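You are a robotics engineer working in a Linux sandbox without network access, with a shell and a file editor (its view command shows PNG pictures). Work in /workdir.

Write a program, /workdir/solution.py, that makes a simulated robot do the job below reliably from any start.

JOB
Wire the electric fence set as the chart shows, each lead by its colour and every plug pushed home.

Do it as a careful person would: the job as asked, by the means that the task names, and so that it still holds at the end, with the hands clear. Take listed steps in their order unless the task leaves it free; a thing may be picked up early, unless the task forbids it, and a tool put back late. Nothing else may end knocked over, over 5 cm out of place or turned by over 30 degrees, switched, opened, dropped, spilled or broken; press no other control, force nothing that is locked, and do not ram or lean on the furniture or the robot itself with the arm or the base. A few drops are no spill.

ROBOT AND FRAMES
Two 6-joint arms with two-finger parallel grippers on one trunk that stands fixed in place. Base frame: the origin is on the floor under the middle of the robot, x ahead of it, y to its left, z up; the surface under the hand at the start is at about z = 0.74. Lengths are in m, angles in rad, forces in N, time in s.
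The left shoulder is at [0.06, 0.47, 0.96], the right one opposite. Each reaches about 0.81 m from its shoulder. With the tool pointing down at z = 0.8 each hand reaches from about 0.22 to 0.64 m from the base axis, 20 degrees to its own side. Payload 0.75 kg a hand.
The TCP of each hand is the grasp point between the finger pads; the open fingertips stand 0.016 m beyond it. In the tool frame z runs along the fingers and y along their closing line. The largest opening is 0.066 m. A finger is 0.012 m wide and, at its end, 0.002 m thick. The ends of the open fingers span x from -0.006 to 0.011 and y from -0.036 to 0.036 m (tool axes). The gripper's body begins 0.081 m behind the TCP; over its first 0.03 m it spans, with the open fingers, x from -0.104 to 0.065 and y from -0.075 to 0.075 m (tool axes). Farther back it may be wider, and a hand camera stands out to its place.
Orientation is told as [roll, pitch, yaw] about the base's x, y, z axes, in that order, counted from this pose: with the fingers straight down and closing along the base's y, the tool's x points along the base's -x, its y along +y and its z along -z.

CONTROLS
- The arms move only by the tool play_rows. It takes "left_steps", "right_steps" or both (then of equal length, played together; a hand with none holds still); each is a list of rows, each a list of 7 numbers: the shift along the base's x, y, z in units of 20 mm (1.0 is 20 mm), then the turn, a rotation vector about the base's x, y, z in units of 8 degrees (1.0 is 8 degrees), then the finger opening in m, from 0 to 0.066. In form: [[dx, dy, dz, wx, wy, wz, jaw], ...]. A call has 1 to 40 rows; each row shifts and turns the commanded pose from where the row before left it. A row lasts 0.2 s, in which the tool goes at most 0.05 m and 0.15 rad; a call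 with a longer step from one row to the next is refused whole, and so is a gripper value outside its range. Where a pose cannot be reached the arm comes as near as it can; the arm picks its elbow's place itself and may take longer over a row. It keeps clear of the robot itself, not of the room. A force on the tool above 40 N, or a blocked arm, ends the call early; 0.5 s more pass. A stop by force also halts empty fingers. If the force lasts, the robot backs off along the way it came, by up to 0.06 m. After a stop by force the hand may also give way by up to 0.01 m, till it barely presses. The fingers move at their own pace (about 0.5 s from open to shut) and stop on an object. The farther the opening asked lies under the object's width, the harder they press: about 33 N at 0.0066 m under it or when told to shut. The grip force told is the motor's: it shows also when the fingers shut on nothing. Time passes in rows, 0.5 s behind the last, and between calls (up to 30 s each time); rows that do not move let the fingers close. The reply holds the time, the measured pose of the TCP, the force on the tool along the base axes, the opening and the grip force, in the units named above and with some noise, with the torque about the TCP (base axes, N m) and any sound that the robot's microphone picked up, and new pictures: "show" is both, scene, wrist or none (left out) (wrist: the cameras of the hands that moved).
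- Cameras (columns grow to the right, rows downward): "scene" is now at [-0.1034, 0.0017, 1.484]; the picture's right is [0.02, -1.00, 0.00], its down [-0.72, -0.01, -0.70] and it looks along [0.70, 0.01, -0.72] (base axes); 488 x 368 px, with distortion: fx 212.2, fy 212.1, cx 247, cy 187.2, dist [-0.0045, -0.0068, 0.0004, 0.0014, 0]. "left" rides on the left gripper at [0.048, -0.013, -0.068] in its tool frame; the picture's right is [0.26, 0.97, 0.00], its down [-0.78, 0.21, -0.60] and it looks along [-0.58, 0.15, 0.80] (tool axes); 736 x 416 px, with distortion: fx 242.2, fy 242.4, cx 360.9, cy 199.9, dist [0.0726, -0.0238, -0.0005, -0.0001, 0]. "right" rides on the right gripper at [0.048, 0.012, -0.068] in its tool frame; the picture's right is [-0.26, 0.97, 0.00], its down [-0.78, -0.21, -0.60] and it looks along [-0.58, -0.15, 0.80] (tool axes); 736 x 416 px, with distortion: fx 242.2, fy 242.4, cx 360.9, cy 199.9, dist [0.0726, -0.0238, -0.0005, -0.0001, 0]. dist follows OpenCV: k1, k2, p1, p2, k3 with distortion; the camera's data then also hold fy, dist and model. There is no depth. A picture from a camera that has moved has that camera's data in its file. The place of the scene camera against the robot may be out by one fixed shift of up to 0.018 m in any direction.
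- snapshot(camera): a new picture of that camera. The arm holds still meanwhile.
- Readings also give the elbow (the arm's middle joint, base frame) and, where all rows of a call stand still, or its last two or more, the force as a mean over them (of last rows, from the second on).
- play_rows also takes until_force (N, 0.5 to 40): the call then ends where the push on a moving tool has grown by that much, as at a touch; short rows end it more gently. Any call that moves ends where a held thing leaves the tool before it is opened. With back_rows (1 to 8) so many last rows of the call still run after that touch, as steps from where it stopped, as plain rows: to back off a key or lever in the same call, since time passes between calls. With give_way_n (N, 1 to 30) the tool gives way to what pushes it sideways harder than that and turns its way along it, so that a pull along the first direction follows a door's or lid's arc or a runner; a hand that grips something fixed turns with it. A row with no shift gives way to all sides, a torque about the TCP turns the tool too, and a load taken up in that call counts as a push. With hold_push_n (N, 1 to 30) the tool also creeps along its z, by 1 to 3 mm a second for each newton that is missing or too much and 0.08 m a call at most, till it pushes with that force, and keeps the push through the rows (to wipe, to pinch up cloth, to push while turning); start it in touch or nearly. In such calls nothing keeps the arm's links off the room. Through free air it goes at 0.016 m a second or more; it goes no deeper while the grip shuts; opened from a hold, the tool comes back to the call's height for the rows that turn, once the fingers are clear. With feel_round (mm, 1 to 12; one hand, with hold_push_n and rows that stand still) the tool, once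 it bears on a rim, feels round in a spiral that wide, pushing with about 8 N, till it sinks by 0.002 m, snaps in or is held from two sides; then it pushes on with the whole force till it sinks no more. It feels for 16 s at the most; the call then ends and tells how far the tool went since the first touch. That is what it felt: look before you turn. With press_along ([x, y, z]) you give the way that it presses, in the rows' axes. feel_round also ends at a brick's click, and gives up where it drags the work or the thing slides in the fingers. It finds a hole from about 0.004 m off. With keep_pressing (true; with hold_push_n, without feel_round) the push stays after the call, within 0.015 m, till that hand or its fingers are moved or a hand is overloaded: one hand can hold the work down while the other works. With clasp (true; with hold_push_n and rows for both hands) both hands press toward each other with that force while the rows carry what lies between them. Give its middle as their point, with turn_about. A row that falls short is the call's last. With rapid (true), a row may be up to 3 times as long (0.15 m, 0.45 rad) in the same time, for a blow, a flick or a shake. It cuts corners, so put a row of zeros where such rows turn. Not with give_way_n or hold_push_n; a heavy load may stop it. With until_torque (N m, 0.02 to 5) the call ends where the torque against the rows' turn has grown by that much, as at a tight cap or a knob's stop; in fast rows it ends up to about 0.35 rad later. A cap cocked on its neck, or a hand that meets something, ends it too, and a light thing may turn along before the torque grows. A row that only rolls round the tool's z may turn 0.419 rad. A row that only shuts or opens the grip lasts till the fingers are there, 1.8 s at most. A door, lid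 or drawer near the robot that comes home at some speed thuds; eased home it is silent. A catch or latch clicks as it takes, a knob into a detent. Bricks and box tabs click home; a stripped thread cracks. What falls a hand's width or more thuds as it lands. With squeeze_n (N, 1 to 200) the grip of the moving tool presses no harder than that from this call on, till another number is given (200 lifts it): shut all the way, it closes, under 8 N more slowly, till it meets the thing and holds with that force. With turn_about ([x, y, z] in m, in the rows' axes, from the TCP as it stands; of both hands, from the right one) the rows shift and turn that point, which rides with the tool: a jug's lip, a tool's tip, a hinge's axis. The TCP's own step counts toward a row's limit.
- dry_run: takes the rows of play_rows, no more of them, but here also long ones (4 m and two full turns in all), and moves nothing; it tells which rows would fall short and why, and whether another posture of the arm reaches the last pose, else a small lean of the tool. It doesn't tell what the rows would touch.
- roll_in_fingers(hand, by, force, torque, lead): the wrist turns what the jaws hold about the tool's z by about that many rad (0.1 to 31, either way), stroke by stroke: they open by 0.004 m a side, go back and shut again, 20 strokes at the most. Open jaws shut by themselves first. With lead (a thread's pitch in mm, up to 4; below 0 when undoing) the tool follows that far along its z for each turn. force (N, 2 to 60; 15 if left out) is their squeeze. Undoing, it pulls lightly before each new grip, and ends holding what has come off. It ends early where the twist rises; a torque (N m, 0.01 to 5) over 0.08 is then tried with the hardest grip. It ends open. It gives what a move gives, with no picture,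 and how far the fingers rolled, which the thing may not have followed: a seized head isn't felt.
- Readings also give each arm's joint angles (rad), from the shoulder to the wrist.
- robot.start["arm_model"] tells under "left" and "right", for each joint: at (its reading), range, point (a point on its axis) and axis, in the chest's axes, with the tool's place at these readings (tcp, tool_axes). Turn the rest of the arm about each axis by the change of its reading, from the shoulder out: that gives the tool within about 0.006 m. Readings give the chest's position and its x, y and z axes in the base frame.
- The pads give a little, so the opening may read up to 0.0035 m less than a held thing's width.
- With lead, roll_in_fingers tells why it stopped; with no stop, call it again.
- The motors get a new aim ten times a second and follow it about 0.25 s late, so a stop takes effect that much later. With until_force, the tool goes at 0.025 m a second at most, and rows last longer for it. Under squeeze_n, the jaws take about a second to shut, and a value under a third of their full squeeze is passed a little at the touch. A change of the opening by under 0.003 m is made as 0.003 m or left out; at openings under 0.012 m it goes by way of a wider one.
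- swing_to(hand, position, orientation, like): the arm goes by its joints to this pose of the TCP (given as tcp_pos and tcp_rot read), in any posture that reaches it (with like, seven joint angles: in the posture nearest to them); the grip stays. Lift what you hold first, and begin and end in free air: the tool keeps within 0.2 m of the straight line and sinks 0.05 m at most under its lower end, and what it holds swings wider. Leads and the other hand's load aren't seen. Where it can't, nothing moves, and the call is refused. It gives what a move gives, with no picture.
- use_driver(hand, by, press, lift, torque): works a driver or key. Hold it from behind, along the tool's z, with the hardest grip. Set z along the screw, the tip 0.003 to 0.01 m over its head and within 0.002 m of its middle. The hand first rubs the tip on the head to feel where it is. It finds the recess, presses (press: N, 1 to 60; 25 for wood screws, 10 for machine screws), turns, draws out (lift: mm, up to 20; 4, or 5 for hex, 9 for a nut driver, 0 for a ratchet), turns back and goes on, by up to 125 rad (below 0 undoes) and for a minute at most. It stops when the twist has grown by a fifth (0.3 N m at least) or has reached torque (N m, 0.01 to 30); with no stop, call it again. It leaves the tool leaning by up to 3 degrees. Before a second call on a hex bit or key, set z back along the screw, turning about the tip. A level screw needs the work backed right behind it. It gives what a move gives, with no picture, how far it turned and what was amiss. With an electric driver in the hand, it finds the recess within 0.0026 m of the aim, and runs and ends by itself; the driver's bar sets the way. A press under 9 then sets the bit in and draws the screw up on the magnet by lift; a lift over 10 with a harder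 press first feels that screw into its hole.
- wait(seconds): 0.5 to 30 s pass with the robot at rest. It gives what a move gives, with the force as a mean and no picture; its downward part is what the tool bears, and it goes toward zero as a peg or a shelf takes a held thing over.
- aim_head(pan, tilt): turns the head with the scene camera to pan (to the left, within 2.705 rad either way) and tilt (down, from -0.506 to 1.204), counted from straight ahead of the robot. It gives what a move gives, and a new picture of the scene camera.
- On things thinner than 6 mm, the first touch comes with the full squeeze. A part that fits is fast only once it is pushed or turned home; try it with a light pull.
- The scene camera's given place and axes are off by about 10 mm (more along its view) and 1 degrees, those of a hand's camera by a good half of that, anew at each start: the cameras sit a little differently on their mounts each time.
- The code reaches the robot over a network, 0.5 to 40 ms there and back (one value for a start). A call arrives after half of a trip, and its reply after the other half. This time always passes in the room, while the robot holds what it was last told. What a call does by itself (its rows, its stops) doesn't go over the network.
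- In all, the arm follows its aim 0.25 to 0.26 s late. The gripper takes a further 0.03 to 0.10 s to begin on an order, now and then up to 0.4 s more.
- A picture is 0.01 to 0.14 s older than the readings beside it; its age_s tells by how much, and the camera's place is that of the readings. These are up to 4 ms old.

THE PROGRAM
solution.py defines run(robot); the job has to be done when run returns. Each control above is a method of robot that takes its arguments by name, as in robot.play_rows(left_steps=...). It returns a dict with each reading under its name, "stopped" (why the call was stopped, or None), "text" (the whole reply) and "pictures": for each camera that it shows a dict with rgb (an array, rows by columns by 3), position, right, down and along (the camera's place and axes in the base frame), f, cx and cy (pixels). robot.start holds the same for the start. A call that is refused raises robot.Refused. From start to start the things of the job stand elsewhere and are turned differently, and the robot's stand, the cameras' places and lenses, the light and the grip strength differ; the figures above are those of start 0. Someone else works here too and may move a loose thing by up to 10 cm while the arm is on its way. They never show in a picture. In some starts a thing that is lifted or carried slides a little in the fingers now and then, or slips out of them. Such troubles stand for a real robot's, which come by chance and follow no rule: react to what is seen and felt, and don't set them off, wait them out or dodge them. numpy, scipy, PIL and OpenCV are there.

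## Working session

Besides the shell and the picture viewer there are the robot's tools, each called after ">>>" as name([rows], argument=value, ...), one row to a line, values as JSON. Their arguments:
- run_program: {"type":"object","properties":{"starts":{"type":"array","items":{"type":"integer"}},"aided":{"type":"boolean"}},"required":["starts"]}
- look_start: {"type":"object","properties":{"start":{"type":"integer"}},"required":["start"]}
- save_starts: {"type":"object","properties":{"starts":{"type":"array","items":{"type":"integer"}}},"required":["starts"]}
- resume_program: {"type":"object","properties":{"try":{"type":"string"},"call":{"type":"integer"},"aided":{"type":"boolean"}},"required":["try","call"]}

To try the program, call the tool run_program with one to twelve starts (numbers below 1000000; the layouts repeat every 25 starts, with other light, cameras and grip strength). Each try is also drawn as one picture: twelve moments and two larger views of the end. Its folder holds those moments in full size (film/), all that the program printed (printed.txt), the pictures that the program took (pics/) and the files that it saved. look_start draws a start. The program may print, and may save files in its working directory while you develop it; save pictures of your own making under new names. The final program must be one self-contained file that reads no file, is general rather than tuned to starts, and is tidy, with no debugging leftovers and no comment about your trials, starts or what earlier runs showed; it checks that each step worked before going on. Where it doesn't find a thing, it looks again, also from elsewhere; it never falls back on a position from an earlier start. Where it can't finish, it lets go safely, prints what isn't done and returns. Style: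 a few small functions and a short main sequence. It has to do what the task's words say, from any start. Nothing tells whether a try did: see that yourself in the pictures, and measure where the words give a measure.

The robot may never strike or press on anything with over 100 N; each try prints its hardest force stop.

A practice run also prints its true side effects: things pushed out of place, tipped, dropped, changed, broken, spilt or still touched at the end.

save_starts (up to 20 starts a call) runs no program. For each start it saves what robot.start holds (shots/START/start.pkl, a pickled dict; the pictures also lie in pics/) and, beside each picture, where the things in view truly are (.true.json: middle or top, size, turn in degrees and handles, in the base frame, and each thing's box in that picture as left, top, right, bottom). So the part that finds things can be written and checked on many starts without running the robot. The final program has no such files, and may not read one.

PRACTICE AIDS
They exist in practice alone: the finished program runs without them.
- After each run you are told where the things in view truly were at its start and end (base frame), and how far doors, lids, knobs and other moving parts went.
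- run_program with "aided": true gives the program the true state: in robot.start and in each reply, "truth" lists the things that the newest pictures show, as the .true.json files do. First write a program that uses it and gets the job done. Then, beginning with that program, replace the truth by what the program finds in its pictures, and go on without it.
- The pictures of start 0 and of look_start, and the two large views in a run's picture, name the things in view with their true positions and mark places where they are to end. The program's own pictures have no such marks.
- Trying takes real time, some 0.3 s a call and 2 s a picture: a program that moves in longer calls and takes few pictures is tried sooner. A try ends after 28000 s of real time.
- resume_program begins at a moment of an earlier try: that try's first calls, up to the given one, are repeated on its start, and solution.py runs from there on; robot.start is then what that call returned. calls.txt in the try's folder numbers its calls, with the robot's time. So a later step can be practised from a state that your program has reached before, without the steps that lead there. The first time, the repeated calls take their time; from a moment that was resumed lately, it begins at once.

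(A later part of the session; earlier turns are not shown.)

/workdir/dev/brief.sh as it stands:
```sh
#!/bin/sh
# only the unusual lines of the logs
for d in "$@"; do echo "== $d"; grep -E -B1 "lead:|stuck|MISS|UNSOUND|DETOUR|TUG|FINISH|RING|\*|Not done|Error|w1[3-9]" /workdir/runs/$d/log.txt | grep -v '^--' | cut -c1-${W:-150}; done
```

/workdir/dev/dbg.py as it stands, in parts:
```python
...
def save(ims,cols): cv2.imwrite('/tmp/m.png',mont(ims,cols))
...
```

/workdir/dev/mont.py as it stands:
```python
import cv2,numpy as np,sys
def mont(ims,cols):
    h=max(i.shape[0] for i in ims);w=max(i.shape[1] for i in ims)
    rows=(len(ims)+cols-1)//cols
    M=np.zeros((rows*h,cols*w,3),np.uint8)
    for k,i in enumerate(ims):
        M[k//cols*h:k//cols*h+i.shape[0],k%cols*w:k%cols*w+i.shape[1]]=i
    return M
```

>>> run_program(starts=[14,15,16,17,19,21,22,23,24,25,28,33])

```text
start 14: the program ran to its end; ended at 1638 s after 1036 calls; force stops 0; side effects: none; picture: runs/025_start14/film.png
truly, at the start (base frame, m): yellow lead middle [0.376, 0.125, 0.743]; yellow plug middle [0.477, 0.141, 0.746], turned -108.0 degrees; yellow plug middle [0.447, 0.052, 0.746], turned -108.0 degrees; black lead middle [0.382, 0.339, 0.743]; black plug middle [0.481, 0.362, 0.746], turned -104.0 degrees; black plug middle [0.458, 0.271, 0.746], turned -104.0 degrees; red lead middle [0.283, -0.128, 0.744]; red plug middle [0.378, -0.147, 0.747], turned -128.0 degrees; red plug middle [0.347, -0.206, 0.746], turned -117.0 degrees; blue lead middle [0.353, -0.126, 0.743]; blue plug middle [0.409, -0.038, 0.746], turned -61.0 degrees; blue plug middle [0.457, -0.121, 0.746], turned -59.0 degrees; green lead middle [0.285, -0.092, 0.743]; green plug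 middle [0.428, 0.1, 0.747], turned -88.0 degrees; green plug middle [0.428, -0.269, 0.746], turned -87.0 degrees
truly, at the end (base frame, m): yellow lead middle [0.46, 0.271, 0.776]; yellow plug middle [0.536, 0.2, 0.792], turned -91.0 degrees; yellow plug middle [0.535, 0.33, 0.793], turned -89.0 degrees; black lead middle [0.501, 0.044, 0.769]; black plug middle [0.535, 0.02, 0.793], turned -89.0 degrees; black plug middle [0.536, 0.129, 0.792], turned -88.0 degrees; red lead middle [0.458, -0.18, 0.787]; red plug middle [0.538, -0.1, 0.792], turned -89.0 degrees; red plug middle [0.538, -0.205, 0.792], turned -90.0 degrees; blue lead middle [0.464, -0.289, 0.779]; blue plug middle [0.537, -0.37, 0.792], turned -90.0 degrees; blue plug middle [0.537, -0.265, 0.792], turned -90.0 degrees; green lead middle [0.425, -0.23, 0.763]; green plug middle [0.538, -0.04, 0.792], turned -90.0 degrees; green plug middle [0.538, -0.43, 0.792], turned -90.0 degrees
wired 10

start 15: the program ran to its end; ended at 1358 s after 872 calls; force stops 0; side effects: none; picture: runs/025_start15/film.png
truly, at the start (base frame, m): yellow lead middle [0.299, 0.282, 0.743]; yellow plug middle [0.4, 0.279, 0.746], turned -119.0 degrees; yellow plug middle [0.355, 0.197, 0.746], turned -119.0 degrees; black lead middle [0.338, 0.492, 0.743]; black plug middle [0.44, 0.488, 0.746], turned -120.0 degrees; black plug middle [0.393, 0.406, 0.746], turned -120.0 degrees; red lead middle [0.325, -0.105, 0.743]; red plug middle [0.419, -0.062, 0.746], turned -93.0 degrees; red plug middle [0.415, -0.156, 0.746], turned -93.0 degrees; blue lead middle [0.324, 0.104, 0.743]; blue plug middle [0.428, 0.109, 0.746], turned -114.0 degrees; blue plug middle [0.39, 0.023, 0.746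], turned -114.0 degrees; green lead middle [0.243, -0.022, 0.742]; green plug middle [0.408, 0.148, 0.746], turned -96.0 degrees; green plug middle [0.372, -0.221, 0.746], turned -96.0 degrees
truly, at the end (base frame, m): yellow lead middle [0.45, 0.442, 0.768]; yellow plug middle [0.486, 0.35, 0.792], turned -92.0 degrees; yellow plug middle [0.486, 0.48, 0.792], turned -90.0 degrees; black lead middle [0.426, 0.2, 0.769]; black plug middle [0.486, 0.17, 0.792], turned -90.0 degrees; black plug middle [0.486, 0.28, 0.792], turned -88.0 degrees; red lead middle [0.461, 0.027, 0.786]; red plug middle [0.488, -0.055, 0.792], turned -90.0 degrees; red plug middle [0.487, 0.05, 0.792], turned 76.0 degrees; blue lead middle [0.445, -0.198, 0.768]; blue plug middle [0.488, -0.22, 0.792], turned -90.0 degrees; blue plug middle [0.488, -0.115, 0.792], turned -89.0 degrees; green lead middle [0.347, -0.09, 0.757]; green plug middle [0.487, 0.11, 0.792], turned -90.0 degrees; green plug middle [0.488, -0.28, 0.792], turned -90.0 degrees; tall standard middle [0.475, -0.721, 0.826], turned -90.0 degrees
wired 10

start 16: the program ran to its end; ended at 1044 s after 693 calls; force stops 1, the hardest at 40 N; side effects: none; picture: runs/025_start16/film.png
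truly, at the start (base frame, m): yellow lead middle [0.282, 0.122, 0.744]; yellow plug middle [0.375, 0.161, 0.746], turned -95.0 degrees; yellow plug middle [0.368, 0.067, 0.746], turned -95.0 degrees; black lead middle [0.275, 0.225, 0.743]; black plug middle [0.353, 0.291, 0.746], turned -78.0 degrees; black plug middle [0.374, 0.199, 0.746], turned -78.0 degrees; red lead middle [0.295, -0.147, 0.743]; red plug middle [0.398, -0.13, 0.746], turned -108.0 degrees; red plug middle [0.369, -0.22, 0.746], turned -108.0 degrees; blue lead middle [0.301, -0.008, 0.743]; blue plug middle [0.402, 0.018, 0.746], turned -102.0 degrees; blue plug middle [0.382, -0.074, 0.746], turned -102.0 degrees; green lead middle [0.268, -0.073, 0.742]; green plug middle [0.416, 0.112, 0.746], turned -90.0 degrees; green plug middle [0.415, -0.258, 0.746], turned -90.0 degrees
truly, at the end (base frame, m): yellow lead middle [0.458, 0.391, 0.767]; yellow plug middle [0.485, 0.3, 0.792], turned -92.0 degrees; yellow plug middle [0.486, 0.43, 0.792], turned -90.0 degrees; black lead middle [0.399, 0.172, 0.77]; black plug middle [0.484, 0.23, 0.792], turned -90.0 degrees; black plug middle [0.486, 0.12, 0.792], turned -90.0 degrees; red lead middle [0.42, -0.026, 0.782]; red plug middle [0.488, -0.105, 0.792], turned -91.0 degrees; red plug middle [0.487, 0.0, 0.792], turned -90.0 degrees; blue lead middle [0.413, -0.244, 0.772]; blue plug middle [0.487, -0.27, 0.792], turned -90.0 degrees; blue plug middle [0.488, -0.165, 0.792], turned -90.0 degrees; green lead middle [0.373, -0.092, 0.756]; green plug middle [0.488, -0.33, 0.792], turned -90.0 degrees; tall standard middle [0.475, -0.771, 0.826], turned -90.0 degrees; short standard middle [0.475, -0.827, 0.806], turned -90.0 degrees
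wired 10

start 17: the program ran to its end; ended at 1450 s after 975 calls; force stops 1, the hardest at 40 N; side effects: none; picture: runs/025_start17/film.png
truly, at the start (base frame, m): yellow lead middle [0.336, 0.14, 0.743]; yellow plug middle [0.438, 0.147, 0.746], turned -114.0 degrees; yellow plug middle [0.4, 0.06, 0.746], turned -114.0 degrees; black lead middle [0.289, 0.31, 0.743]; black plug middle [0.39, 0.299, 0.746], turned -124.0 degrees; black plug middle [0.338, 0.221, 0.746], turned -124.0 degrees; red lead middle [0.372, -0.283, 0.743]; red plug middle [0.444, -0.208, 0.746], turned -71.0 degrees; red plug middle [0.475, -0.296, 0.746], turned -71.0 degrees; blue lead middle [0.386, -0.109, 0.743]; blue plug middle [0.474, -0.055, 0.746], turned -85.0 degrees; blue plug middle [0.482, -0.148, 0.746], turned -85.0 degrees; green lead middle [0.296, -0.232, 0.742]; green plug middle [0.382, -0.011, 0.746], turned -73.0 degrees; green plug middle [0.492, -0.364, 0.746], turned -73.0 degrees
truly, at the end (base frame, m): yellow lead middle [0.465, 0.269, 0.777]; yellow plug middle [0.535, 0.201, 0.792], turned -92.0 degrees; yellow plug middle [0.535, 0.33, 0.793], turned -170.0 degrees; black lead middle [0.503, 0.044, 0.767]; black plug middle [0.536, 0.02, 0.792], turned -88.0 degrees; black plug middle [0.536, 0.13, 0.792], turned -89.0 degrees; red lead middle [0.497, -0.134, 0.797]; red plug middle [0.538, -0.205, 0.792], turned -90.0 degrees; red plug middle [0.538, -0.1, 0.792], turned -90.0 degrees; blue lead middle [0.496, -0.353, 0.768]; blue plug middle [0.538, -0.37, 0.792], turned -89.0 degrees; blue plug middle [0.537, -0.265, 0.792], turned -89.0 degrees; green lead middle [0.397, -0.237, 0.757]; green plug middle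 [0.538, -0.04, 0.792], turned -90.0 degrees; green plug middle [0.538, -0.43, 0.792], turned -90.0 degrees
wired 10

start 19: the program ran to its end; ended at 1151 s after 748 calls; force stops 0; side effects: none; picture: runs/025_start19/film.png
truly, at the start (base frame, m): yellow lead middle [0.244, 0.126, 0.743]; yellow plug middle [0.341, 0.17, 0.746], turned -92.0 degrees; yellow plug middle [0.326, 0.077, 0.746], turned -87.0 degrees; black lead middle [0.33, 0.419, 0.743]; black plug middle [0.432, 0.415, 0.746], turned -120.0 degrees; black plug middle [0.385, 0.333, 0.746], turned -120.0 degrees; red lead middle [0.299, -0.042, 0.743]; red plug middle [0.387, 0.006, 0.746], turned -90.0 degrees; red plug middle [0.397, -0.088, 0.746], turned -92.0 degrees; blue lead middle [0.292, -0.003, 0.745]; blue plug middle [0.382, 0.039, 0.746], turned -92.0 degrees; blue plug middle [0.388, -0.039, 0.746], turned -87.0 degrees; green lead middle [0.294, -0.029, 0.744]; green plug middle [0.439, 0.147, 0.746], turned -91.0 degrees; green plug middle [0.432, -0.223, 0.746], turned -91.0 degrees
truly, at the end (base frame, m): yellow lead middle [0.457, 0.391, 0.767]; yellow plug middle [0.485, 0.3, 0.792], turned -92.0 degrees; yellow plug middle [0.485, 0.43, 0.792], turned -90.0 degrees; black lead middle [0.436, 0.145, 0.768]; black plug middle [0.485, 0.12, 0.792], turned -90.0 degrees; black plug middle [0.486, 0.23, 0.792], turned -88.0 degrees; red lead middle [0.399, -0.048, 0.771]; red plug middle [0.488, 0.0, 0.792], turned -90.0 degrees; red plug middle [0.488, -0.105, 0.792], turned -90.0 degrees; blue lead middle [0.453, -0.248, 0.795]; blue plug middle [0.488, -0.27, 0.792], turned -90.0 degrees; blue plug middle [0.487, -0.165, 0.792],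 turned -90.0 degrees; green lead middle [0.423, -0.191, 0.774]; green plug middle [0.487, 0.06, 0.792], turned -90.0 degrees; green plug middle [0.488, -0.33, 0.792], turned 90.0 degrees; tall standard middle [0.475, -0.771, 0.826], turned -90.0 degrees
wired 10

start 21: the program ran to its end; ended at 1957 s after 1271 calls; force stops 0; side effects: none; picture: runs/025_start21/film.png
truly, at the start (base frame, m): yellow lead middle [0.317, 0.189, 0.743]; yellow plug middle [0.424, 0.189, 0.746], turned -118.0 degrees; yellow plug middle [0.365, 0.1, 0.746], turned -120.0 degrees; black lead middle [0.343, 0.353, 0.743]; black plug middle [0.443, 0.372, 0.746], turned -107.0 degrees; black plug middle [0.415, 0.282, 0.746], turned -107.0 degrees; red lead middle [0.278, -0.179, 0.744]; red plug middle [0.377, -0.13, 0.746], turned -84.0 degrees; red plug middle [0.363, -0.212, 0.747], turned -79.0 degrees; blue lead middle [0.297, -0.059, 0.743]; blue plug middle [0.368, 0.017, 0.746], turned -70.0 degrees; blue plug middle [0.4, -0.071, 0.746], turned -70.0 degrees; green lead middle [0.257, -0.053, 0.743]; green plug middle [0.388, 0.147, 0.747], turned -81.0 degrees; green plug middle [0.427, -0.221, 0.746], turned -82.0 degrees
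truly, at the end (base frame, m): yellow lead middle [0.414, 0.318, 0.773]; yellow plug middle [0.485, 0.251, 0.792], turned -92.0 degrees; yellow plug middle [0.484, 0.38, 0.793], turned -90.0 degrees; black lead middle [0.431, 0.095, 0.77]; black plug middle [0.486, 0.07, 0.792], turned -90.0 degrees; black plug middle [0.486, 0.18, 0.792], turned -89.0 degrees; red lead middle [0.399, -0.103, 0.771]; red plug middle [0.488, -0.05, 0.792], turned -90.0 degrees; red plug middle [0.488, -0.155, 0.792], turned -90.0 degrees; blue lead middle [0.439, -0.297, 0.768]; blue plug middle [0.487, -0.32, 0.792], turned -90.0 degrees; blue plug middle [0.488, -0.215, 0.792], turned -89.0 degrees; green lead middle [0.403, -0.195, 0.759]; green plug middle [0.488, -0.38, 0.792], turned -90.0 degrees; green plug middle [0.487, 0.01, 0.792], turned -89.0 degrees; tall standard middle [0.475, -0.821, 0.826], turned -90.0 degrees
wired 10

start 22: the program ran to its end; ended at 1008 s after 671 calls; force stops 0; side effects: none; picture: runs/025_start22/film.png
truly, at the start (base frame, m): yellow lead middle [0.392, 0.149, 0.743]; yellow plug middle [0.486, 0.185, 0.746], turned -96.0 degrees; yellow plug middle [0.476, 0.092, 0.746], turned -96.0 degrees; black lead middle [0.37, 0.312, 0.743]; black plug middle [0.465, 0.35, 0.746], turned -96.0 degrees; black plug middle [0.455, 0.257, 0.746], turned -96.0 degrees; red lead middle [0.384, -0.2, 0.743]; red plug middle [0.476, -0.152, 0.746], turned -89.0 degrees; red plug middle [0.477, -0.246, 0.746], turned -89.0 degrees; blue lead middle [0.376, -0.024, 0.743]; blue plug middle [0.48, -0.022, 0.746], turned -116.0 degrees; blue plug middle [0.438, -0.107, 0.746], turned -116.0 degrees; green lead middle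 [0.301, -0.068, 0.743]; green plug middle [0.382, 0.16, 0.747], turned -72.0 degrees; green plug middle [0.498, -0.188, 0.746], turned -68.0 degrees
truly, at the end (base frame, m): yellow lead middle [0.465, 0.331, 0.773]; yellow plug middle [0.535, 0.25, 0.792], turned -91.0 degrees; yellow plug middle [0.535, 0.38, 0.793], turned -89.0 degrees; black lead middle [0.495, 0.095, 0.768]; black plug middle [0.535, 0.07, 0.793], turned -90.0 degrees; black plug middle [0.535, 0.18, 0.792], turned -88.0 degrees; red lead middle [0.467, -0.133, 0.788]; red plug middle [0.538, -0.155, 0.792], turned -90.0 degrees; red plug middle [0.538, -0.05, 0.792], turned -89.0 degrees; blue lead middle [0.504, -0.296, 0.767]; blue plug middle [0.538, -0.32, 0.792], turned -90.0 degrees; blue plug middle [0.538, -0.215, 0.792], turned -89.0 degrees; green lead middle [0.43, -0.122, 0.766]; green plug middle [0.538, 0.01, 0.792], turned -91.0 degrees; green plug middle [0.538, -0.38, 0.792], turned -90.0 degrees; tall standard middle [0.525, -0.821, 0.826], turned -90.0 degrees
wired 10

start 23: the program ran to its end; ended at 1156 s after 749 calls; force stops 0; side effects: none; picture: runs/025_start23/film.png
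truly, at the start (base frame, m): yellow lead middle [0.345, 0.109, 0.742]; yellow plug middle [0.446, 0.116, 0.746], turned -113.0 degrees; yellow plug middle [0.409, 0.03, 0.747], turned -113.0 degrees; black lead middle [0.365, 0.243, 0.743]; black plug middle [0.423, 0.327, 0.746], turned -62.0 degrees; black plug middle [0.467, 0.244, 0.746], turned -62.0 degrees; red lead middle [0.319, -0.14, 0.742]; red plug middle [0.406, -0.084, 0.746], turned -84.0 degrees; red plug middle [0.416, -0.178, 0.746], turned -84.0 degrees; blue lead middle [0.402, -0.143, 0.746]; blue plug middle [0.487, -0.081, 0.747], turned -82.0 degrees; blue plug middle [0.499, -0.174, 0.746], turned -82.0 degrees; green lead middle [0.397, -0.172, 0.743]; green plug middle [0.496, 0.028, 0.746], turned -92.0 degrees; green plug middle [0.484, -0.342, 0.746], turned -92.0 degrees
truly, at the end (base frame, m): yellow lead middle [0.477, 0.339, 0.771]; yellow plug middle [0.535, 0.25, 0.792], turned -91.0 degrees; yellow plug middle [0.535, 0.38, 0.793], turned -90.0 degrees; black lead middle [0.498, 0.095, 0.768]; black plug middle [0.535, 0.07, 0.793], turned -90.0 degrees; black plug middle [0.536, 0.18, 0.792], turned -89.0 degrees; red lead middle [0.452, -0.099, 0.766]; red plug middle [0.538, -0.05, 0.792], turned -90.0 degrees; red plug middle [0.538, -0.155, 0.792], turned -90.0 degrees; blue lead middle [0.461, -0.256, 0.776]; blue plug middle [0.537, -0.32, 0.792], turned -91.0 degrees; blue plug middle [0.538, -0.215, 0.792], turned -89.0 degrees; green lead middle [0.436, -0.211, 0.758]; green plug middle [0.538, 0.01, 0.792], turned -90.0 degrees; green plug middle [0.538, -0.38, 0.792], turned -90.0 degrees; tall standard middle [0.525, -0.821, 0.826], turned -90.0 degrees
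wired 10

start 24: the program ran to its end; ended at 1315 s after 883 calls; force stops 15, the hardest at 40 N; side effects: none; picture: runs/025_start24/film.png
truly, at the start (base frame, m): yellow lead middle [0.339, 0.095, 0.743]; yellow plug middle [0.436, 0.126, 0.746], turned -100.0 degrees; yellow plug middle [0.42, 0.033, 0.746], turned -100.0 degrees; black lead middle [0.365, 0.212, 0.743]; black plug middle [0.449, 0.269, 0.746], turned -83.0 degrees; black plug middle [0.46, 0.176, 0.746], turned -83.0 degrees; red lead middle [0.332, -0.196, 0.743]; red plug middle [0.415, -0.154, 0.746], turned -96.0 degrees; red plug middle [0.433, -0.241, 0.746], turned -92.0 degrees; blue lead middle [0.369, -0.189, 0.744]; blue plug middle [0.428, -0.101, 0.747], turned -60.0 degrees; blue plug middle [0.472, -0.185, 0.746], turned -59.0 degrees; green lead middle [0.305, -0.247, 0.742]; green plug middle [0.453, -0.062, 0.746], turned -90.0 degrees; green plug middle [0.453, -0.432, 0.746], turned -90.0 degrees
truly, at the end (base frame, m): yellow lead middle [0.481, 0.239, 0.77]; yellow plug middle [0.535, 0.15, 0.792], turned -91.0 degrees; yellow plug middle [0.535, 0.28, 0.793], turned -89.0 degrees; black lead middle [0.511, -0.008, 0.789]; black plug middle [0.535, -0.03, 0.793], turned -84.0 degrees; black plug middle [0.535, 0.08, 0.792], turned -89.0 degrees; red lead middle [0.45, -0.2, 0.77]; red plug middle [0.538, -0.15, 0.792], turned -90.0 degrees; red plug middle [0.538, -0.255, 0.792], turned -90.0 degrees; blue lead middle [0.477, -0.394, 0.769]; blue plug middle [0.538, -0.42, 0.792], turned -91.0 degrees; blue plug middle [0.538, -0.315, 0.792], turned -89.0 degrees; green lead middle [0.397, -0.289, 0.757]; green plug middle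 [0.538, -0.09, 0.792], turned -90.0 degrees; green plug middle [0.537, -0.48, 0.792], turned -89.0 degrees
wired 10

start 25: the program ran to its end; ended at 1244 s after 827 calls; force stops 1, the hardest at 40 N; side effects: none; picture: runs/025_start25/film.png
truly, at the start (base frame, m): yellow lead middle [0.248, -0.026, 0.745]; yellow plug middle [0.332, 0.027, 0.746], turned -87.0 degrees; yellow plug middle [0.344, -0.064, 0.746], turned -85.0 degrees; black lead middle [0.233, 0.152, 0.743]; black plug middle [0.304, 0.226, 0.746], turned -71.0 degrees; black plug middle [0.334, 0.137, 0.746], turned -71.0 degrees; red lead middle [0.339, -0.25, 0.744]; red plug middle [0.37, -0.141, 0.747], turned -40.0 degrees; red plug middle [0.447, -0.241, 0.746], turned -57.0 degrees; blue lead middle [0.342, -0.155, 0.743]; blue plug middle [0.434, -0.108, 0.746], turned -90.0 degrees; blue plug middle [0.434, -0.202, 0.746], turned -90.0 degrees; green lead middle [0.253, -0.107, 0.742]; green plug middle [0.426, 0.057, 0.746], turned -97.0 degrees; green plug middle [0.375, -0.311, 0.746], turned -98.0 degrees
truly, at the end (base frame, m): yellow lead middle [0.456, 0.24, 0.768]; yellow plug middle [0.485, 0.15, 0.792], turned -92.0 degrees; yellow plug middle [0.485, 0.28, 0.793], turned -90.0 degrees; black lead middle [0.456, -0.008, 0.775]; black plug middle [0.486, -0.03, 0.792], turned -89.0 degrees; black plug middle [0.485, 0.079, 0.792], turned -88.0 degrees; red lead middle [0.398, -0.194, 0.793]; red plug middle [0.487, -0.15, 0.792], turned -90.0 degrees; red plug middle [0.487, -0.255, 0.792], turned -90.0 degrees; blue lead middle [0.407, -0.379, 0.774]; blue plug middle [0.488, -0.42, 0.792], turned -90.0 degrees; blue plug middle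 [0.488, -0.315, 0.792], turned -89.0 degrees; green lead middle [0.345, -0.289, 0.756]; green plug middle [0.488, -0.09, 0.792], turned -90.0 degrees; green plug middle [0.488, -0.48, 0.792], turned -90.0 degrees; scrap tray middle [0.475, 0.8, 0.755], turned -90.0 degrees
wired 10

start 28: the program ran to its end; ended at 1125 s after 734 calls; force stops 1, the hardest at 40 N; side effects: none; picture: runs/025_start28/film.png
truly, at the start (base frame, m): yellow lead middle [0.376, 0.196, 0.743]; yellow plug middle [0.435, 0.278, 0.746], turned -63.0 degrees; yellow plug middle [0.478, 0.195, 0.746], turned -63.0 degrees; black lead middle [0.31, 0.422, 0.743]; black plug middle [0.41, 0.404, 0.746], turned -128.0 degrees; black plug middle [0.353, 0.329, 0.746], turned -128.0 degrees; red lead middle [0.328, -0.094, 0.743]; red plug middle [0.407, -0.027, 0.747], turned -77.0 degrees; red plug middle [0.429, -0.117, 0.746], turned -76.0 degrees; blue lead middle [0.397, -0.036, 0.743]; blue plug middle [0.485, 0.018, 0.746], turned -86.0 degrees; blue plug middle [0.492, -0.075, 0.746], turned -85.0 degrees; green lead middle [0.327, -0.074, 0.743]; green plug middle [0.468, 0.115, 0.746], turned -88.0 degrees; green plug middle [0.481, -0.255, 0.746], turned -89.0 degrees
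truly, at the end (base frame, m): yellow lead middle [0.469, 0.383, 0.772]; yellow plug middle [0.535, 0.3, 0.792], turned -91.0 degrees; yellow plug middle [0.536, 0.43, 0.792], turned -90.0 degrees; black lead middle [0.477, 0.145, 0.788]; black plug middle [0.535, 0.12, 0.793], turned -91.0 degrees; black plug middle [0.536, 0.229, 0.792], turned -88.0 degrees; red lead middle [0.448, -0.048, 0.795]; red plug middle [0.538, 0.0, 0.792], turned -90.0 degrees; red plug middle [0.537, -0.105, 0.792], turned -90.0 degrees; blue lead middle [0.457, -0.225, 0.774]; blue plug middle [0.538, -0.27, 0.792], turned -90.0 degrees; blue plug middle [0.538, -0.165, 0.792], turned -89.0 degrees; green lead middle [0.397, -0.141, 0.757]; green plug middle [0.537, 0.06, 0.792], turned -90.0 degrees; green plug middle [0.538, -0.33, 0.792], turned -90.0 degrees; tall standard middle [0.525, -0.771, 0.826], turned -90.0 degrees
wired 10

start 33: the program ran to its end; ended at 1039 s after 692 calls; force stops 3, the hardest at 40 N; side effects: none; picture: runs/025_start33/film.png
truly, at the start (base frame, m): yellow lead middle [0.305, 0.049, 0.743]; yellow plug middle [0.403, 0.079, 0.746], turned -100.0 degrees; yellow plug middle [0.386, -0.013, 0.746], turned -99.0 degrees; black lead middle [0.316, 0.206, 0.743]; black plug middle [0.41, 0.243, 0.746], turned -96.0 degrees; black plug middle [0.401, 0.15, 0.746], turned -96.0 degrees; red lead middle [0.368, -0.167, 0.744]; red plug middle [0.46, -0.118, 0.746], turned -89.0 degrees; red plug middle [0.462, -0.212, 0.746], turned -89.0 degrees; blue lead middle [0.389, -0.119, 0.743]; blue plug middle [0.476, -0.061, 0.746], turned -83.0 degrees; blue plug middle [0.487, -0.155, 0.746], turned -83.0 degrees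; green lead middle [0.292, -0.142, 0.743]; green plug middle [0.439, 0.043, 0.746], turned -90.0 degrees; green plug middle [0.44, -0.327, 0.746], turned -89.0 degrees
truly, at the end (base frame, m): yellow lead middle [0.506, 0.29, 0.768]; yellow plug middle [0.535, 0.2, 0.792], turned -91.0 degrees; yellow plug middle [0.535, 0.33, 0.793], turned -90.0 degrees; black lead middle [0.5, 0.044, 0.768]; black plug middle [0.535, 0.02, 0.793], turned -90.0 degrees; black plug middle [0.535, 0.129, 0.792], turned -88.0 degrees; red lead middle [0.452, -0.17, 0.791]; red plug middle [0.538, -0.1, 0.792], turned -89.0 degrees; red plug middle [0.537, -0.205, 0.792], turned -89.0 degrees; blue lead middle [0.453, -0.315, 0.778]; blue plug middle [0.538, -0.37, 0.792], turned -91.0 degrees; blue plug middle [0.538, -0.265, 0.792], turned -89.0 degrees; green lead middle [0.395, -0.24, 0.757]; green plug middle [0.538, -0.04, 0.792], turned -90.0 degrees; green plug middle [0.538, -0.43, 0.792], turned -90.0 degrees
wired 10
```

```bash
cd /workdir; W=140 sh dev/brief.sh 025_start14 025_start17 025_start21 025_start24
```

```text
== 025_start14
452|691    arrester OUT [-5.8 0.3 13.5] 30 r0 touch 2:0.6 2:0.6 [0.8 -1.0]
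464|708    stuck bore [-0.5 1.3] 4:0.9 6:2.6 7:5.2 | 6:7.3 8:7.7 10:7.8 12:9.4 14:11.1 0:11.5 [0.4 0.6] F34
596|916    tester GROUND [-6.4 0.4 14.7] 36 r15 touch 2:1.2 2:0.9 [-0.1 -1.4]
601|925    MISS [0 0] 4:0.5 6:0.3 [-1.8 -0.5]
606|935    MISS [0 -3] 4:0.9 6:0.4 [-4.8 0.9]
612|946    MISS [0 3] 4:0.6 6:0.8 7:0.9 [-9.7 1.7]
617|956    MISS [3 0] 4:1.0 6:0.4 [-3.9 1.1]
623|968    MISS [-3 0] 4:0.5 6:0.8 7:1.1 [-3.2 1.3]
695|1074    tester GROUND [-7.3 0.4 11.0] 34 r15 touch 2:3.5 2:5.7 2:7.3 2:8.0 [-1.0 0.4]
701|1084    MISS [-0 0] 4:-1.8 6:-0.5 [-0.4 -1.8]
706|1093    MISS [-0 -3] 4:-3.7 6:-4.3 [-6.2 1.1]
712|1103    MISS [-0 3] 4:-4.1 6:-4.4 [-6.6 1.0]
717|1112    MISS [3 0] 4:-4.2 6:-3.7 [-7.0 -1.4]
722|1122    MISS [-3 0] 4:-3.7 6:-3.4 [-8.8 1.2]
798|1236    tester GROUND [-5.4 0.7 13.1] 36 r15 touch 2:3.6 2:6.1 2:8.8 2:11.0 2:12.2 [-1.1 2.1]
803|1245    MISS [0 0] 4:-1.2 6:-0.6 [0.2 -0.6]
810|1256    MISS [0 -3] 4:-4.1 6:-3.9 [0.2 -4.0]
817|1266    MISS [-0 3] 4:-6.5 [-9.9 -1.5]
822|1274    MISS [3 0] 4:-5.7 [-9.1 -2.3]
827|1281    MISS [-3 0] 4:-5.3 [-8.7 2.0]
852|1320   grasp AGAIN w11.9 dz-0.5
green lead: the plug would not go in
915|1426    tester GROUND [-6.8 1.4 12.2] 31 r15 touch 2:3.0 2:5.9 2:8.0 2:8.4 [-1.2 0.2]
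925|1440    stuck bore [-0.9 0.3] 4:1.6 6:4.1 | 6:4.3 8:4.2 0:4.2 [-0.4 0.5] F22
952|1491   grasp r (-97 125 89) t35 w11.9 dz0.0
green lead: a cord holds the hand back
== 025_start17
113|208   grasp l (-149 112 -65) t30 w12.0 dz0.4
131|232    UNSOUND panel OUT [0.3 1.5 16.5] 8
yellow lead: a cord holds the hand back
158|281   grasp l (-147 96 -107) t30 w12.0 dz1.3
177|307    UNSOUND panel OUT [-6.3 -0.6 14.5] 22
241|398    panel OUT [-11.3 0.5 12.3] 41 r0 touch 2:8.1 2:9.5 2:9.3 [-1.0 1.2]
247|409    MISS [-0 0] 4:0.6 6:1.1 7:1.0 [-0.3 -0.2]
265|438 black (-158 342 -33) (-210 264 -34)
265|438   DETOUR l grip [-6 0 13] [  0. -15.   0.] to (-100 189 0)
446|695    arrester IN [-4.0 0.2 15.4] 30 r0 touch 2:-0.1 2:0.2 [1.5 -1.3]
454|707    MISS [0 0] 4:0.3 6:0.7 [-6.6 -4.6]
466|721    stuck bore [0.6 -3.9] 4:3.7 | 6:7.6 8:7.7 10:8.0 12:8.2 14:9.0 0:9.6 [-0.9 1.1] F39
469|724   grasp AGAIN w12.0 dz-1.1
476|731    stuck  6:12.0 8:12.1 10:11.8 12:12.9 14:14.8 16:17.6 0:17.7 [-1.5 0.0] F39
479|735   grasp AGAIN w12.0 dz-2.7
486|742    stuck  6:9.8 8:10.8 10:11.1 12:13.8 14:16.3 16:23.2 0:23.2 [-1.0 0.7] F34
489|745   grasp AGAIN w12.0 dz-2.4
495|752    stuck  6:12.0 8:12.7 10:13.0 12:15.3 14:19.8 0:20.3 [-1.6 0.5] F35
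545|822    arrester IN [2.6 0.5 15.4] 30 r0 touch 2:1.9 2:0.7 [2.3 -1.5]
556|838    stuck bore [0.7 -0.2] 4:1.0 6:2.4 7:5.7 | 6:7.0 8:9.1 0:9.4 [-0.6 0.4] F29
613|913    energizer FENCE [-6.7 0.1 13.3] 30 r0 touch 2:0.4 2:1.0 [2.4 -1.1]
626|933    *  assed its limit at 40 N 
627|934    stuck bore [1.2 3.0] 4:-0.6 6:0.9 7:3.5 8:5.4 | 6:5.8 8:6.0 10:6.0 12:9.2 14:11.5 0:11.2 [0.9 0.4] F34
641|951 blue (-70 -109 4) (-77 -15 5)
blue lead: something is in the way of the fingers
758|1118    tester FENCE [-3.8 0.1 15.3] 30 r0 touch 2:-0.2 2:0.0 [0.4 -2.3]
764|1128    MISS [0 0] 4:0.1 6:0.3 [-2.4 -1.8]
826|1214    energizer GROUND [-4.6 -0.0 15.8] 30 r30 touch 2:-0.5 2:-0.4 [1.2 -0.7]
831|1224    MISS [0 0] 4:0.4 6:0.4 [-3.2 1.1]
845|1243    stuck bore [0.3 0.6] 4:2.3 6:4.3 | 6:5.4 8:7.3 10:8.7 12:9.0 14:10.4 0:10.5 [-1.5 0.6] F38
859|1261 green (-58 -327 16)
859|1261   DETOUR r grip [-6 0 15] [-20. -30.   5.] to (-100 -377 0)
937|1384    tester GROUND [-4.3 0.1 16.0] 30 r15 touch 2:0.2 2:0.6 [-1.0 -2.0]
949|1401    stuck bore [-0.2 2.2] 4:-0.1 6:2.0 7:6.2 | 6:5.8 8:7.0 10:7.3 12:8.0 14:9.2 0:8.5 [-0.0 -0.4] F37
== 025_start21
97|183    battery CHARGE [-5.3 -0.7 12.5] 35 r0 touch 2:0.3 2:0.2 [-0.1 -0.3]
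111|205    stuck bore [0.5 2.2] 4:1.1 6:2.3 7:2.8 8:3.4 9:4.5 | 6:5.4 8:5.1 10:5.8 12:5.9 14:6.6 0:6.5 [0.5 0.3] F25
114|208   grasp AGAIN w11.7 dz0.1
122|215    stuck  6:5.3 8:5.9 10:5.0 12:5.3 14:6.2 16:6.5 18:7.0 0:6.5 [0.3 0.3] F32
271|436 black (-132 316 49)
black lead: the plug is not where it was
277|451 black (-132 316 49)
black lead: the plug is not where it was
283|466 black (-132 316 48)
283|466   TUG (-132 316 48)
462|714    arrester IN [-8.9 0.3 13.1] 38 r0 touch 2:1.6 2:1.6 [-1.0 -3.2]
467|723    MISS [0 0] 4:-0.0 6:0.4 [-4.1 -1.4]
523|800    arrester OUT [-1.8 0.2 15.1] 30 r0 touch 2:0.4 2:0.5 [0.5 -1.7]
536|818    stuck bore [-0.2 2.2] 4:-0.0 6:1.6 7:5.3 | 6:7.2 8:7.8 10:7.3 12:7.6 14:7.6 0:8.2 [0.2 1.1] F33
690|1053 green (-168 242 17)
690|1053   DETOUR l grip [-6 0 13] [  0. -15.   0.] to (-100 -11 -0)
721|1097 green (-120 -10 -63)
721|1097   DETOUR l grip [-6 0 13] [  0. -15.   0.] to (-100 -86 -44)
752|1151 green (-108 -86 -75)
green lead: something is in the way of the fingers
764|1176 green (-107 -84 -74)
green lead: something is in the way of the fingers
778|1201 green (-105 -82 -73)
778|1201   TUG (-105 -82 -73)
796|1232 green (-125 -7 -70)
796|1232   DETOUR l grip [-6 0 13] [  0. -15.   0.] to (-100 -83 -28)
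839|1312   grasp r (-110 -95 -82) t25 w11.7 dz2.2
864|1347    UNSOUND tester GROUND [3.8 0.4 14.3] 25
890|1386   grasp AGAIN w9.0 dz1.6
916|1423    UNSOUND tester GROUND [6.8 1.8 2.0] 10
green lead: the plug would not go in
958|1492   grasp r (-111 -77 -56) t30 w12.1 dz1.4
982|1526    UNSOUND tester GROUND [3.6 0.8 8.8] 22
1057|1632    tester GROUND [-6.7 0.8 10.8] 30 r0 touch 2:6.4 2:9.1 2:11.2 2:14.0 2:15.8 [-0.4 2.3]
1062|1641    MISS [0 0] 4:-1.5 6:-0.6 [0.4 0.5]
1069|1652    MISS [0 -3] 4:-7.9 [-2.9 -5.4]
1073|1658    MISS [0 3] 4:-5.6 [-2.6 -4.4]
1079|1667    MISS [3 0] 4:-3.0 6:-3.3 [-5.7 -1.5]
1084|1676    MISS [-3 0] 4:-2.2 6:-0.2 [-4.7 -0.4]
1115|1722   grasp AGAIN w11.3 dz-2.0
1140|1758    UNSOUND tester GROUND [-9.4 0.9 8.5] 12
green lead: the plug would not go in
1170|1804 green (-118 -73 -58)
1170|1804   TUG (-118 -73 -58)
1238|1900    tester GROUND [-2.0 0.4 13.9] 28 r0 touch 2:2.4 2:3.1 [0.6 -0.0]
1247|1915    stuck bore [0.5 0.1] 4:0.6 6:1.4 7:4.9 | 6:7.1 8:9.1 0:9.2 [-0.1 0.5] F23
== 025_start24
52|119   grasp l (-113 217 -10) t30 w11.9 dz0.5
67|138    UNSOUND battery CHARGE [-3.7 -0.9 13.8] 23
81|160   grasp AGAIN w11.9 dz-0.2
97|182    UNSOUND battery CHARGE [-2.3 -0.9 15.7] 22
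285|444   grasp l (-109 287 39) t30 w11.9 dz1.0
black lead: a cord holds the hand back
317|492 black (-122 179 -55)
325|507   grasp l (-121 178 -53) t30 w16.9 dz4.4
370|568    energizer POWER [-7.1 -0.8 13.5] 30 r-30 touch 2:4.0 2:4.3 [1.6 -0.5]
385|589    stuck bore [1.2 0.8] 4:1.3 6:2.4 7:4.9 | 6:5.5 8:5.6 10:7.2 12:7.6 14:12.6 0:11.7 [-1.2 0.3] F39
388|592   grasp AGAIN w11.9 dz-1.4
392|596    *  assed its limit at 40 N 
393|598    *  assed its limit at 40 N 
394|599    *  assed its limit at 40 N 
395|600    *  assed its limit at 40 N 
396|601    stuck  6:5.5 8:6.5 10:7.0 12:7.1 14:7.5 16:12.3 18:15.5 0:15.0 [-0.7 0.8] F35
399|605   grasp AGAIN w11.9 dz-0.1
404|610    *  assed its limit at 40 N 
405|612    *  assed its limit at 40 N 
406|613    *  assed its limit at 40 N 
407|614    *  assed its limit at 40 N 
408|615    stuck  6:5.8 8:7.3 10:6.6 12:8.0 14:7.5 16:11.1 18:13.0 20:16.2 0:15.7 [0.7 0.1] F34
411|618   grasp AGAIN w11.9 dz-0.9
416|624    *  assed its limit at 40 N 
417|625    *  assed its limit at 40 N 
418|626    *  assed its limit at 40 N 
419|628    *  assed its limit at 40 N 
420|629    stuck  6:4.0 8:4.5 10:4.9 12:5.3 14:5.0 16:6.8 18:11.7 20:13.1 0:13.1 [0.8 -0.2] F29
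425|636    *  assed its limit at 40 N 
426|637    *  assed its limit at 40 N 
black lead: a cord holds the hand back
435|652 black (-78 56 -10)
435|652   TUG (-78 56 -10)
black lead: no free stretch of the cord is in reach
437|657   FINISH energizer POWER
485|726    energizer POWER [-7.5 0.4 12.5] 31 r30 touch 2:2.5 2:3.0 [0.9 -1.4]
497|746    * snap assed its limit at 40 N 
718|1054    tester FENCE [-0.5 0.0 13.6] 28 r0 touch 2:0.0 2:-0.2 [-0.2 -1.6]
728|1067    stuck bore [0.2 -1.1] 4:1.5 6:3.6 | 6:8.7 8:12.8 0:13.1 [-0.5 0.1] F20
852|1254    tester GROUND [-4.5 0.4 16.2] 36 r15 touch 2:1.5 2:1.9 [0.4 -1.2]
857|1264    MISS [0 0] 4:-0.1 6:0.8 [-1.1 -0.7]
```

```bash
cd /workdir; ls runs/025_start16/pics | tail -14; python3 - <<'E'
import glob,numpy as np
from PIL import Image
fs=sorted(glob.glob('/workdir/runs/025_start16/pics/*.png'))[-5:]
ims=[np.array(Image.open(f).convert('RGB'))[::-1,::-1] for f in fs]
ims.append(np.zeros_like(ims[0]))
Image.fromarray(np.vstack([np.hstack(ims[i:i+2]) for i in (0,2,4)])).save('/tmp/m.png')
E
```

```text
692_right.json
692_right.png
696_right.json
696_right.png
735_right.json
735_right.png
737_right.json
737_right.png
739_right.json
739_right.png
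743_left.json
743_left.png
745_left.json
745_left.png
```

View /tmp/m.png

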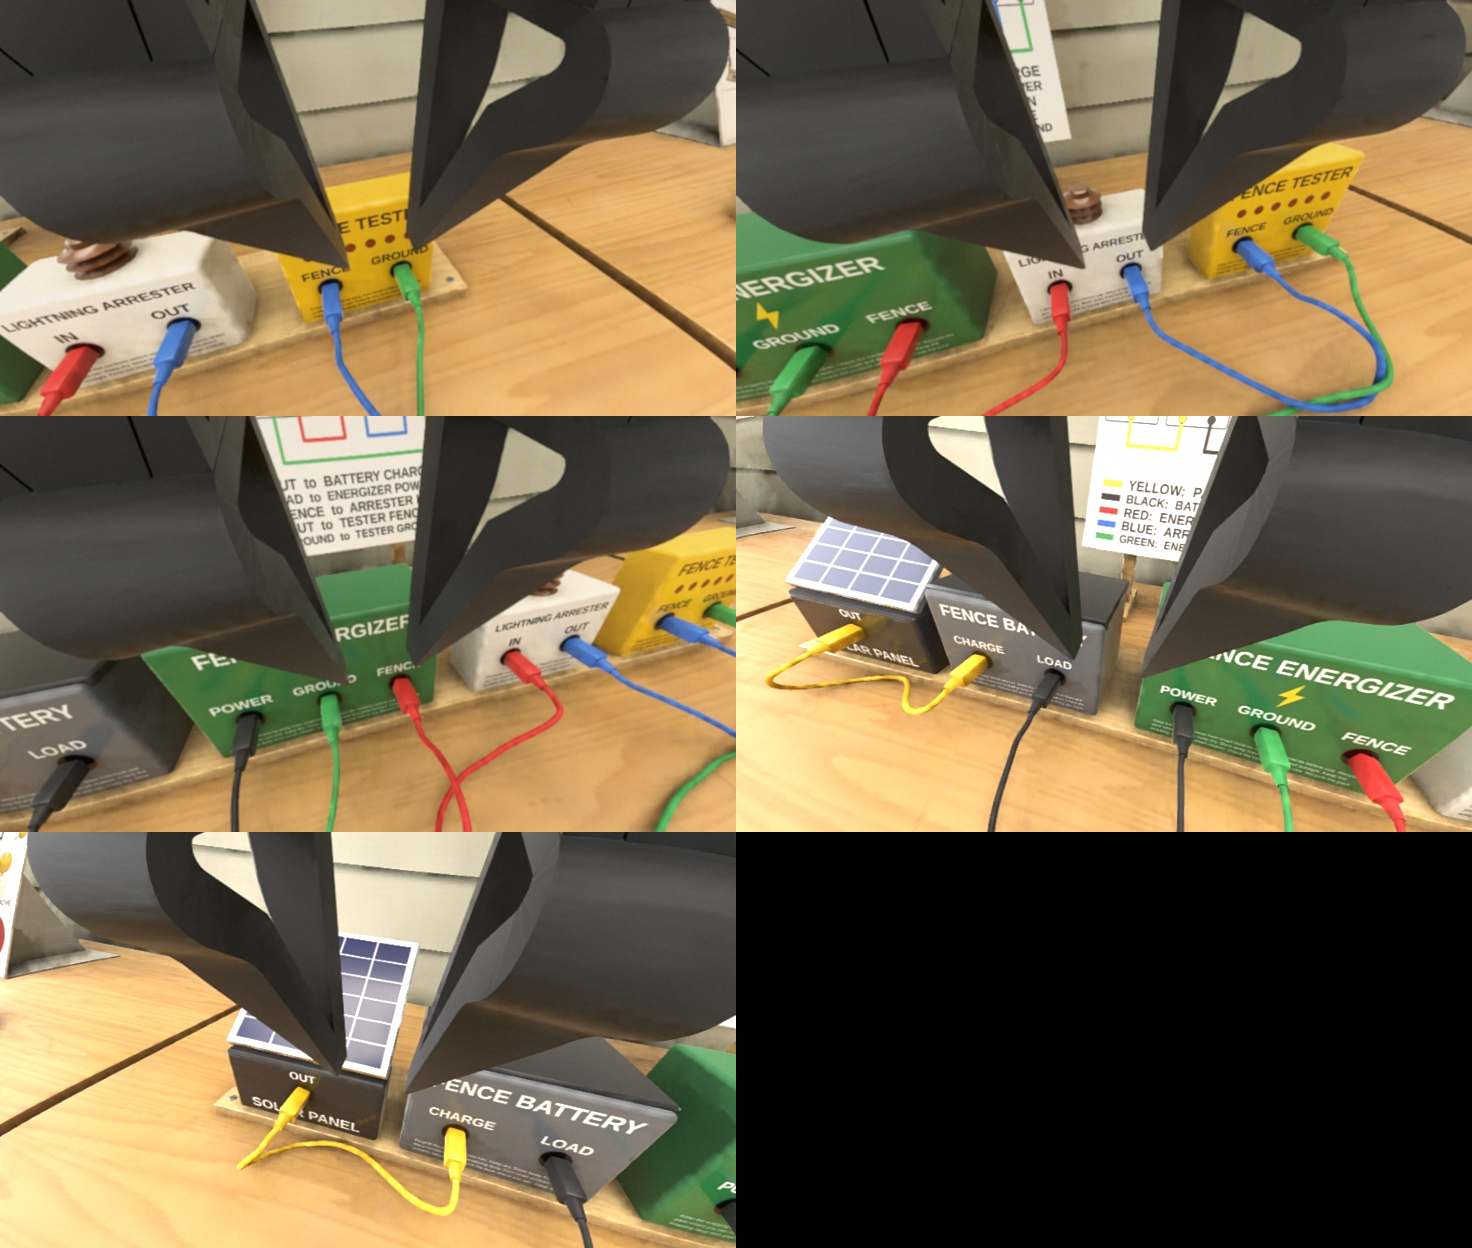

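```bash
cd /workdir; sed -n '/^5[0-9][0-9]|.*green/,$p' runs/025_start14/log.txt | cut -c1-150; cat dev/dbg.py
```

```text
539|824 green (-85 -269 31) (-100 127 91)
549|848   grasp r (-85 -268 32) t35 w11.9 dz0.0
596|916    tester GROUND [-6.4 0.4 14.7] 36 r15 touch 2:1.2 2:0.9 [-0.1 -1.4]
601|925    MISS [0 0] 4:0.5 6:0.3 [-1.8 -0.5]
606|935    MISS [0 -3] 4:0.9 6:0.4 [-4.8 0.9]
612|946    MISS [0 3] 4:0.6 6:0.8 7:0.9 [-9.7 1.7]
617|956    MISS [3 0] 4:1.0 6:0.4 [-3.9 1.1]
623|968    MISS [-3 0] 4:0.5 6:0.8 7:1.1 [-3.2 1.3]
649|1008   grasp AGAIN w11.9 dz0.2
695|1074    tester GROUND [-7.3 0.4 11.0] 34 r15 touch 2:3.5 2:5.7 2:7.3 2:8.0 [-1.0 0.4]
701|1084    MISS [-0 0] 4:-1.8 6:-0.5 [-0.4 -1.8]
706|1093    MISS [-0 -3] 4:-3.7 6:-4.3 [-6.2 1.1]
712|1103    MISS [-0 3] 4:-4.1 6:-4.4 [-6.6 1.0]
717|1112    MISS [3 0] 4:-4.2 6:-3.7 [-7.0 -1.4]
722|1122    MISS [-3 0] 4:-3.7 6:-3.4 [-8.8 1.2]
748|1162   grasp AGAIN w11.9 dz0.4
798|1236    tester GROUND [-5.4 0.7 13.1] 36 r15 touch 2:3.6 2:6.1 2:8.8 2:11.0 2:12.2 [-1.1 2.1]
803|1245    MISS [0 0] 4:-1.2 6:-0.6 [0.2 -0.6]
810|1256    MISS [0 -3] 4:-4.1 6:-3.9 [0.2 -4.0]
817|1266    MISS [-0 3] 4:-6.5 [-9.9 -1.5]
822|1274    MISS [3 0] 4:-5.7 [-9.1 -2.3]
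827|1281    MISS [-3 0] 4:-5.3 [-8.7 2.0]
852|1320   grasp AGAIN w11.9 dz-0.5
green lead: the plug would not go in
863|1349 green (-82 -270 43) (-97 123 89)
875|1372   grasp r (-80 -258 46) t30 w11.9 dz2.0
915|1426    tester GROUND [-6.8 1.4 12.2] 31 r15 touch 2:3.0 2:5.9 2:8.0 2:8.4 [-1.2 0.2]
925|1440    stuck bore [-0.9 0.3] 4:1.6 6:4.1 | 6:4.3 8:4.2 0:4.2 [-0.4 0.5] F22
928|1443   grasp AGAIN w11.9 dz-0.0
934|1450    OK  6:8.0 8:9.0 10:11.0 12:12.9 14:15.2 0:14.6 [-0.6 0.2] F28
941|1469 green (-97 123 88)
952|1491   grasp r (-97 125 89) t35 w11.9 dz0.0
green lead: a cord holds the hand back
963|1517 green (-94 120 79)
973|1538   grasp r (-94 122 79) t30 w11.9 dz0.1
1005|1580    energizer GROUND [-9.4 0.4 12.6] 30 r15 touch 2:1.4 2:1.6 [3.5 -0.5]
1019|1599    OK bore [-0.6 0.9] 4:0.0 6:3.1 7:4.8 | 6:7.5 8:8.2 10:10.5 12:13.9 0:14.3 [-0.1 0.5] F32
1036|1638 real 3751 s
import sys;sys.path.insert(0,'/workdir/dev')
from core import *
import pickle,glob
from mont import mont
np.set_printoptions(precision=1,suppress=True,linewidth=200)
class Run:
    def __init__(s,name):
        s.dir=glob.glob('/workdir/runs/*%s'%name)[0] if '_' in str(name) else glob.glob('/workdir/runs/%03d_*'%int(name))[0]
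        s.L=pickle.load(open(s.dir+'/log.pkl','rb'));s.V={e['n']:e['view'] for e in s.L if e['k']=='view'}
        s.sv={e['side']:e for e in s.L if e['k']=='survey'};s.start=s.L[0]['r']
    def of(s,k): return [e for e in s.L if e['k']==k]
    def board(s,n):
        st=[e for e in s.of('update') if e['n']<=n][-1]['state'];return pose([st[0],st[1],SOCKET_Z],[0,0,st[2]])
def tile(v,plugs=(),lab='',centre=None,r=None,size=200,mask=None,rgb=None,pts=()):
    rgb=v.rgb if rgb is None else rgb
    if centre is None: k=size/736;u0=np.zeros(2);wh=(size,int(416*k))
    else: k=size/(2*r);u0=np.array(centre)-r;wh=(size,size)
    A=np.c_[np.eye(2)*k,-u0*k];im=cv2.warpAffine(np.ascontiguousarray(rgb[...,::-1]),A,wh,flags=cv2.INTER_CUBIC if k>1 else cv2.INTER_AREA)
    if mask is not None:
        m=cv2.warpAffine(mask.astype('f4'),A,wh)>0;cv2.drawContours(im,cv2.findContours(m.astype('u1'),cv2.RETR_LIST,cv2.CHAIN_APPROX_NONE)[0],-1,(255,255,0),1)
    for P,col in zip(plugs,[(255,0,255),(255,255,255),(0,255,255)]*9):
        for part in plug_parts(): cv2.polylines(im,[cv2.convexHull(((v.project(carry(P,part))-u0)*k*16).astype('i4'))],True,col,1,cv2.LINE_AA,4)
    for X in pts: cv2.drawMarker(im,tuple(((v.project(X)-u0)*k).round().astype(int).tolist()),(0,255,255),cv2.MARKER_CROSS,7)
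    im=im[::-1,::-1].copy();cv2.putText(im,str(lab),(2,12),0,.42,(0,0,0),3);cv2.putText(im,str(lab),(2,12),0,.42,(255,255,255));return im
def save(ims,cols): cv2.imwrite('/tmp/m.png',mont(ims,cols))
def held(R,sel=slice(None)):
    ims=[]
    for e in R.of('held')[sel]:
        v=R.V[e['view']];c=v.project(carry(e['tool'],np.array([.008,0,.008])))
        ims.append(tile(v,[e['tool']@np.linalg.inv(e['grip'])],'%d %s'%(v.n,e['colour']),c,60,mask=R.sv[v.side]['shadow']))
    return ims
def views(R,ns,size=490):
    ims=[]
    for n in ns:
        n=min(R.V,key=lambda m:abs(m-n));v=R.V[n];P=sum([e['plugs'] for e in R.of('find') if e['view']==n],[])
        try: pts=carry(R.board(n),plane(0,list(SOCKETS.values()),0))
        except IndexError: pts=()
        ims.append(tile(v,P,n,size=size,pts=pts))
    return ims
if __name__=='__main__':
    R=Run(sys.argv[1])
    if sys.argv[2]=='held': save(held(R)[:32],8)
    else: save(views(R,list(map(int,sys.argv[2:]))),3)
```

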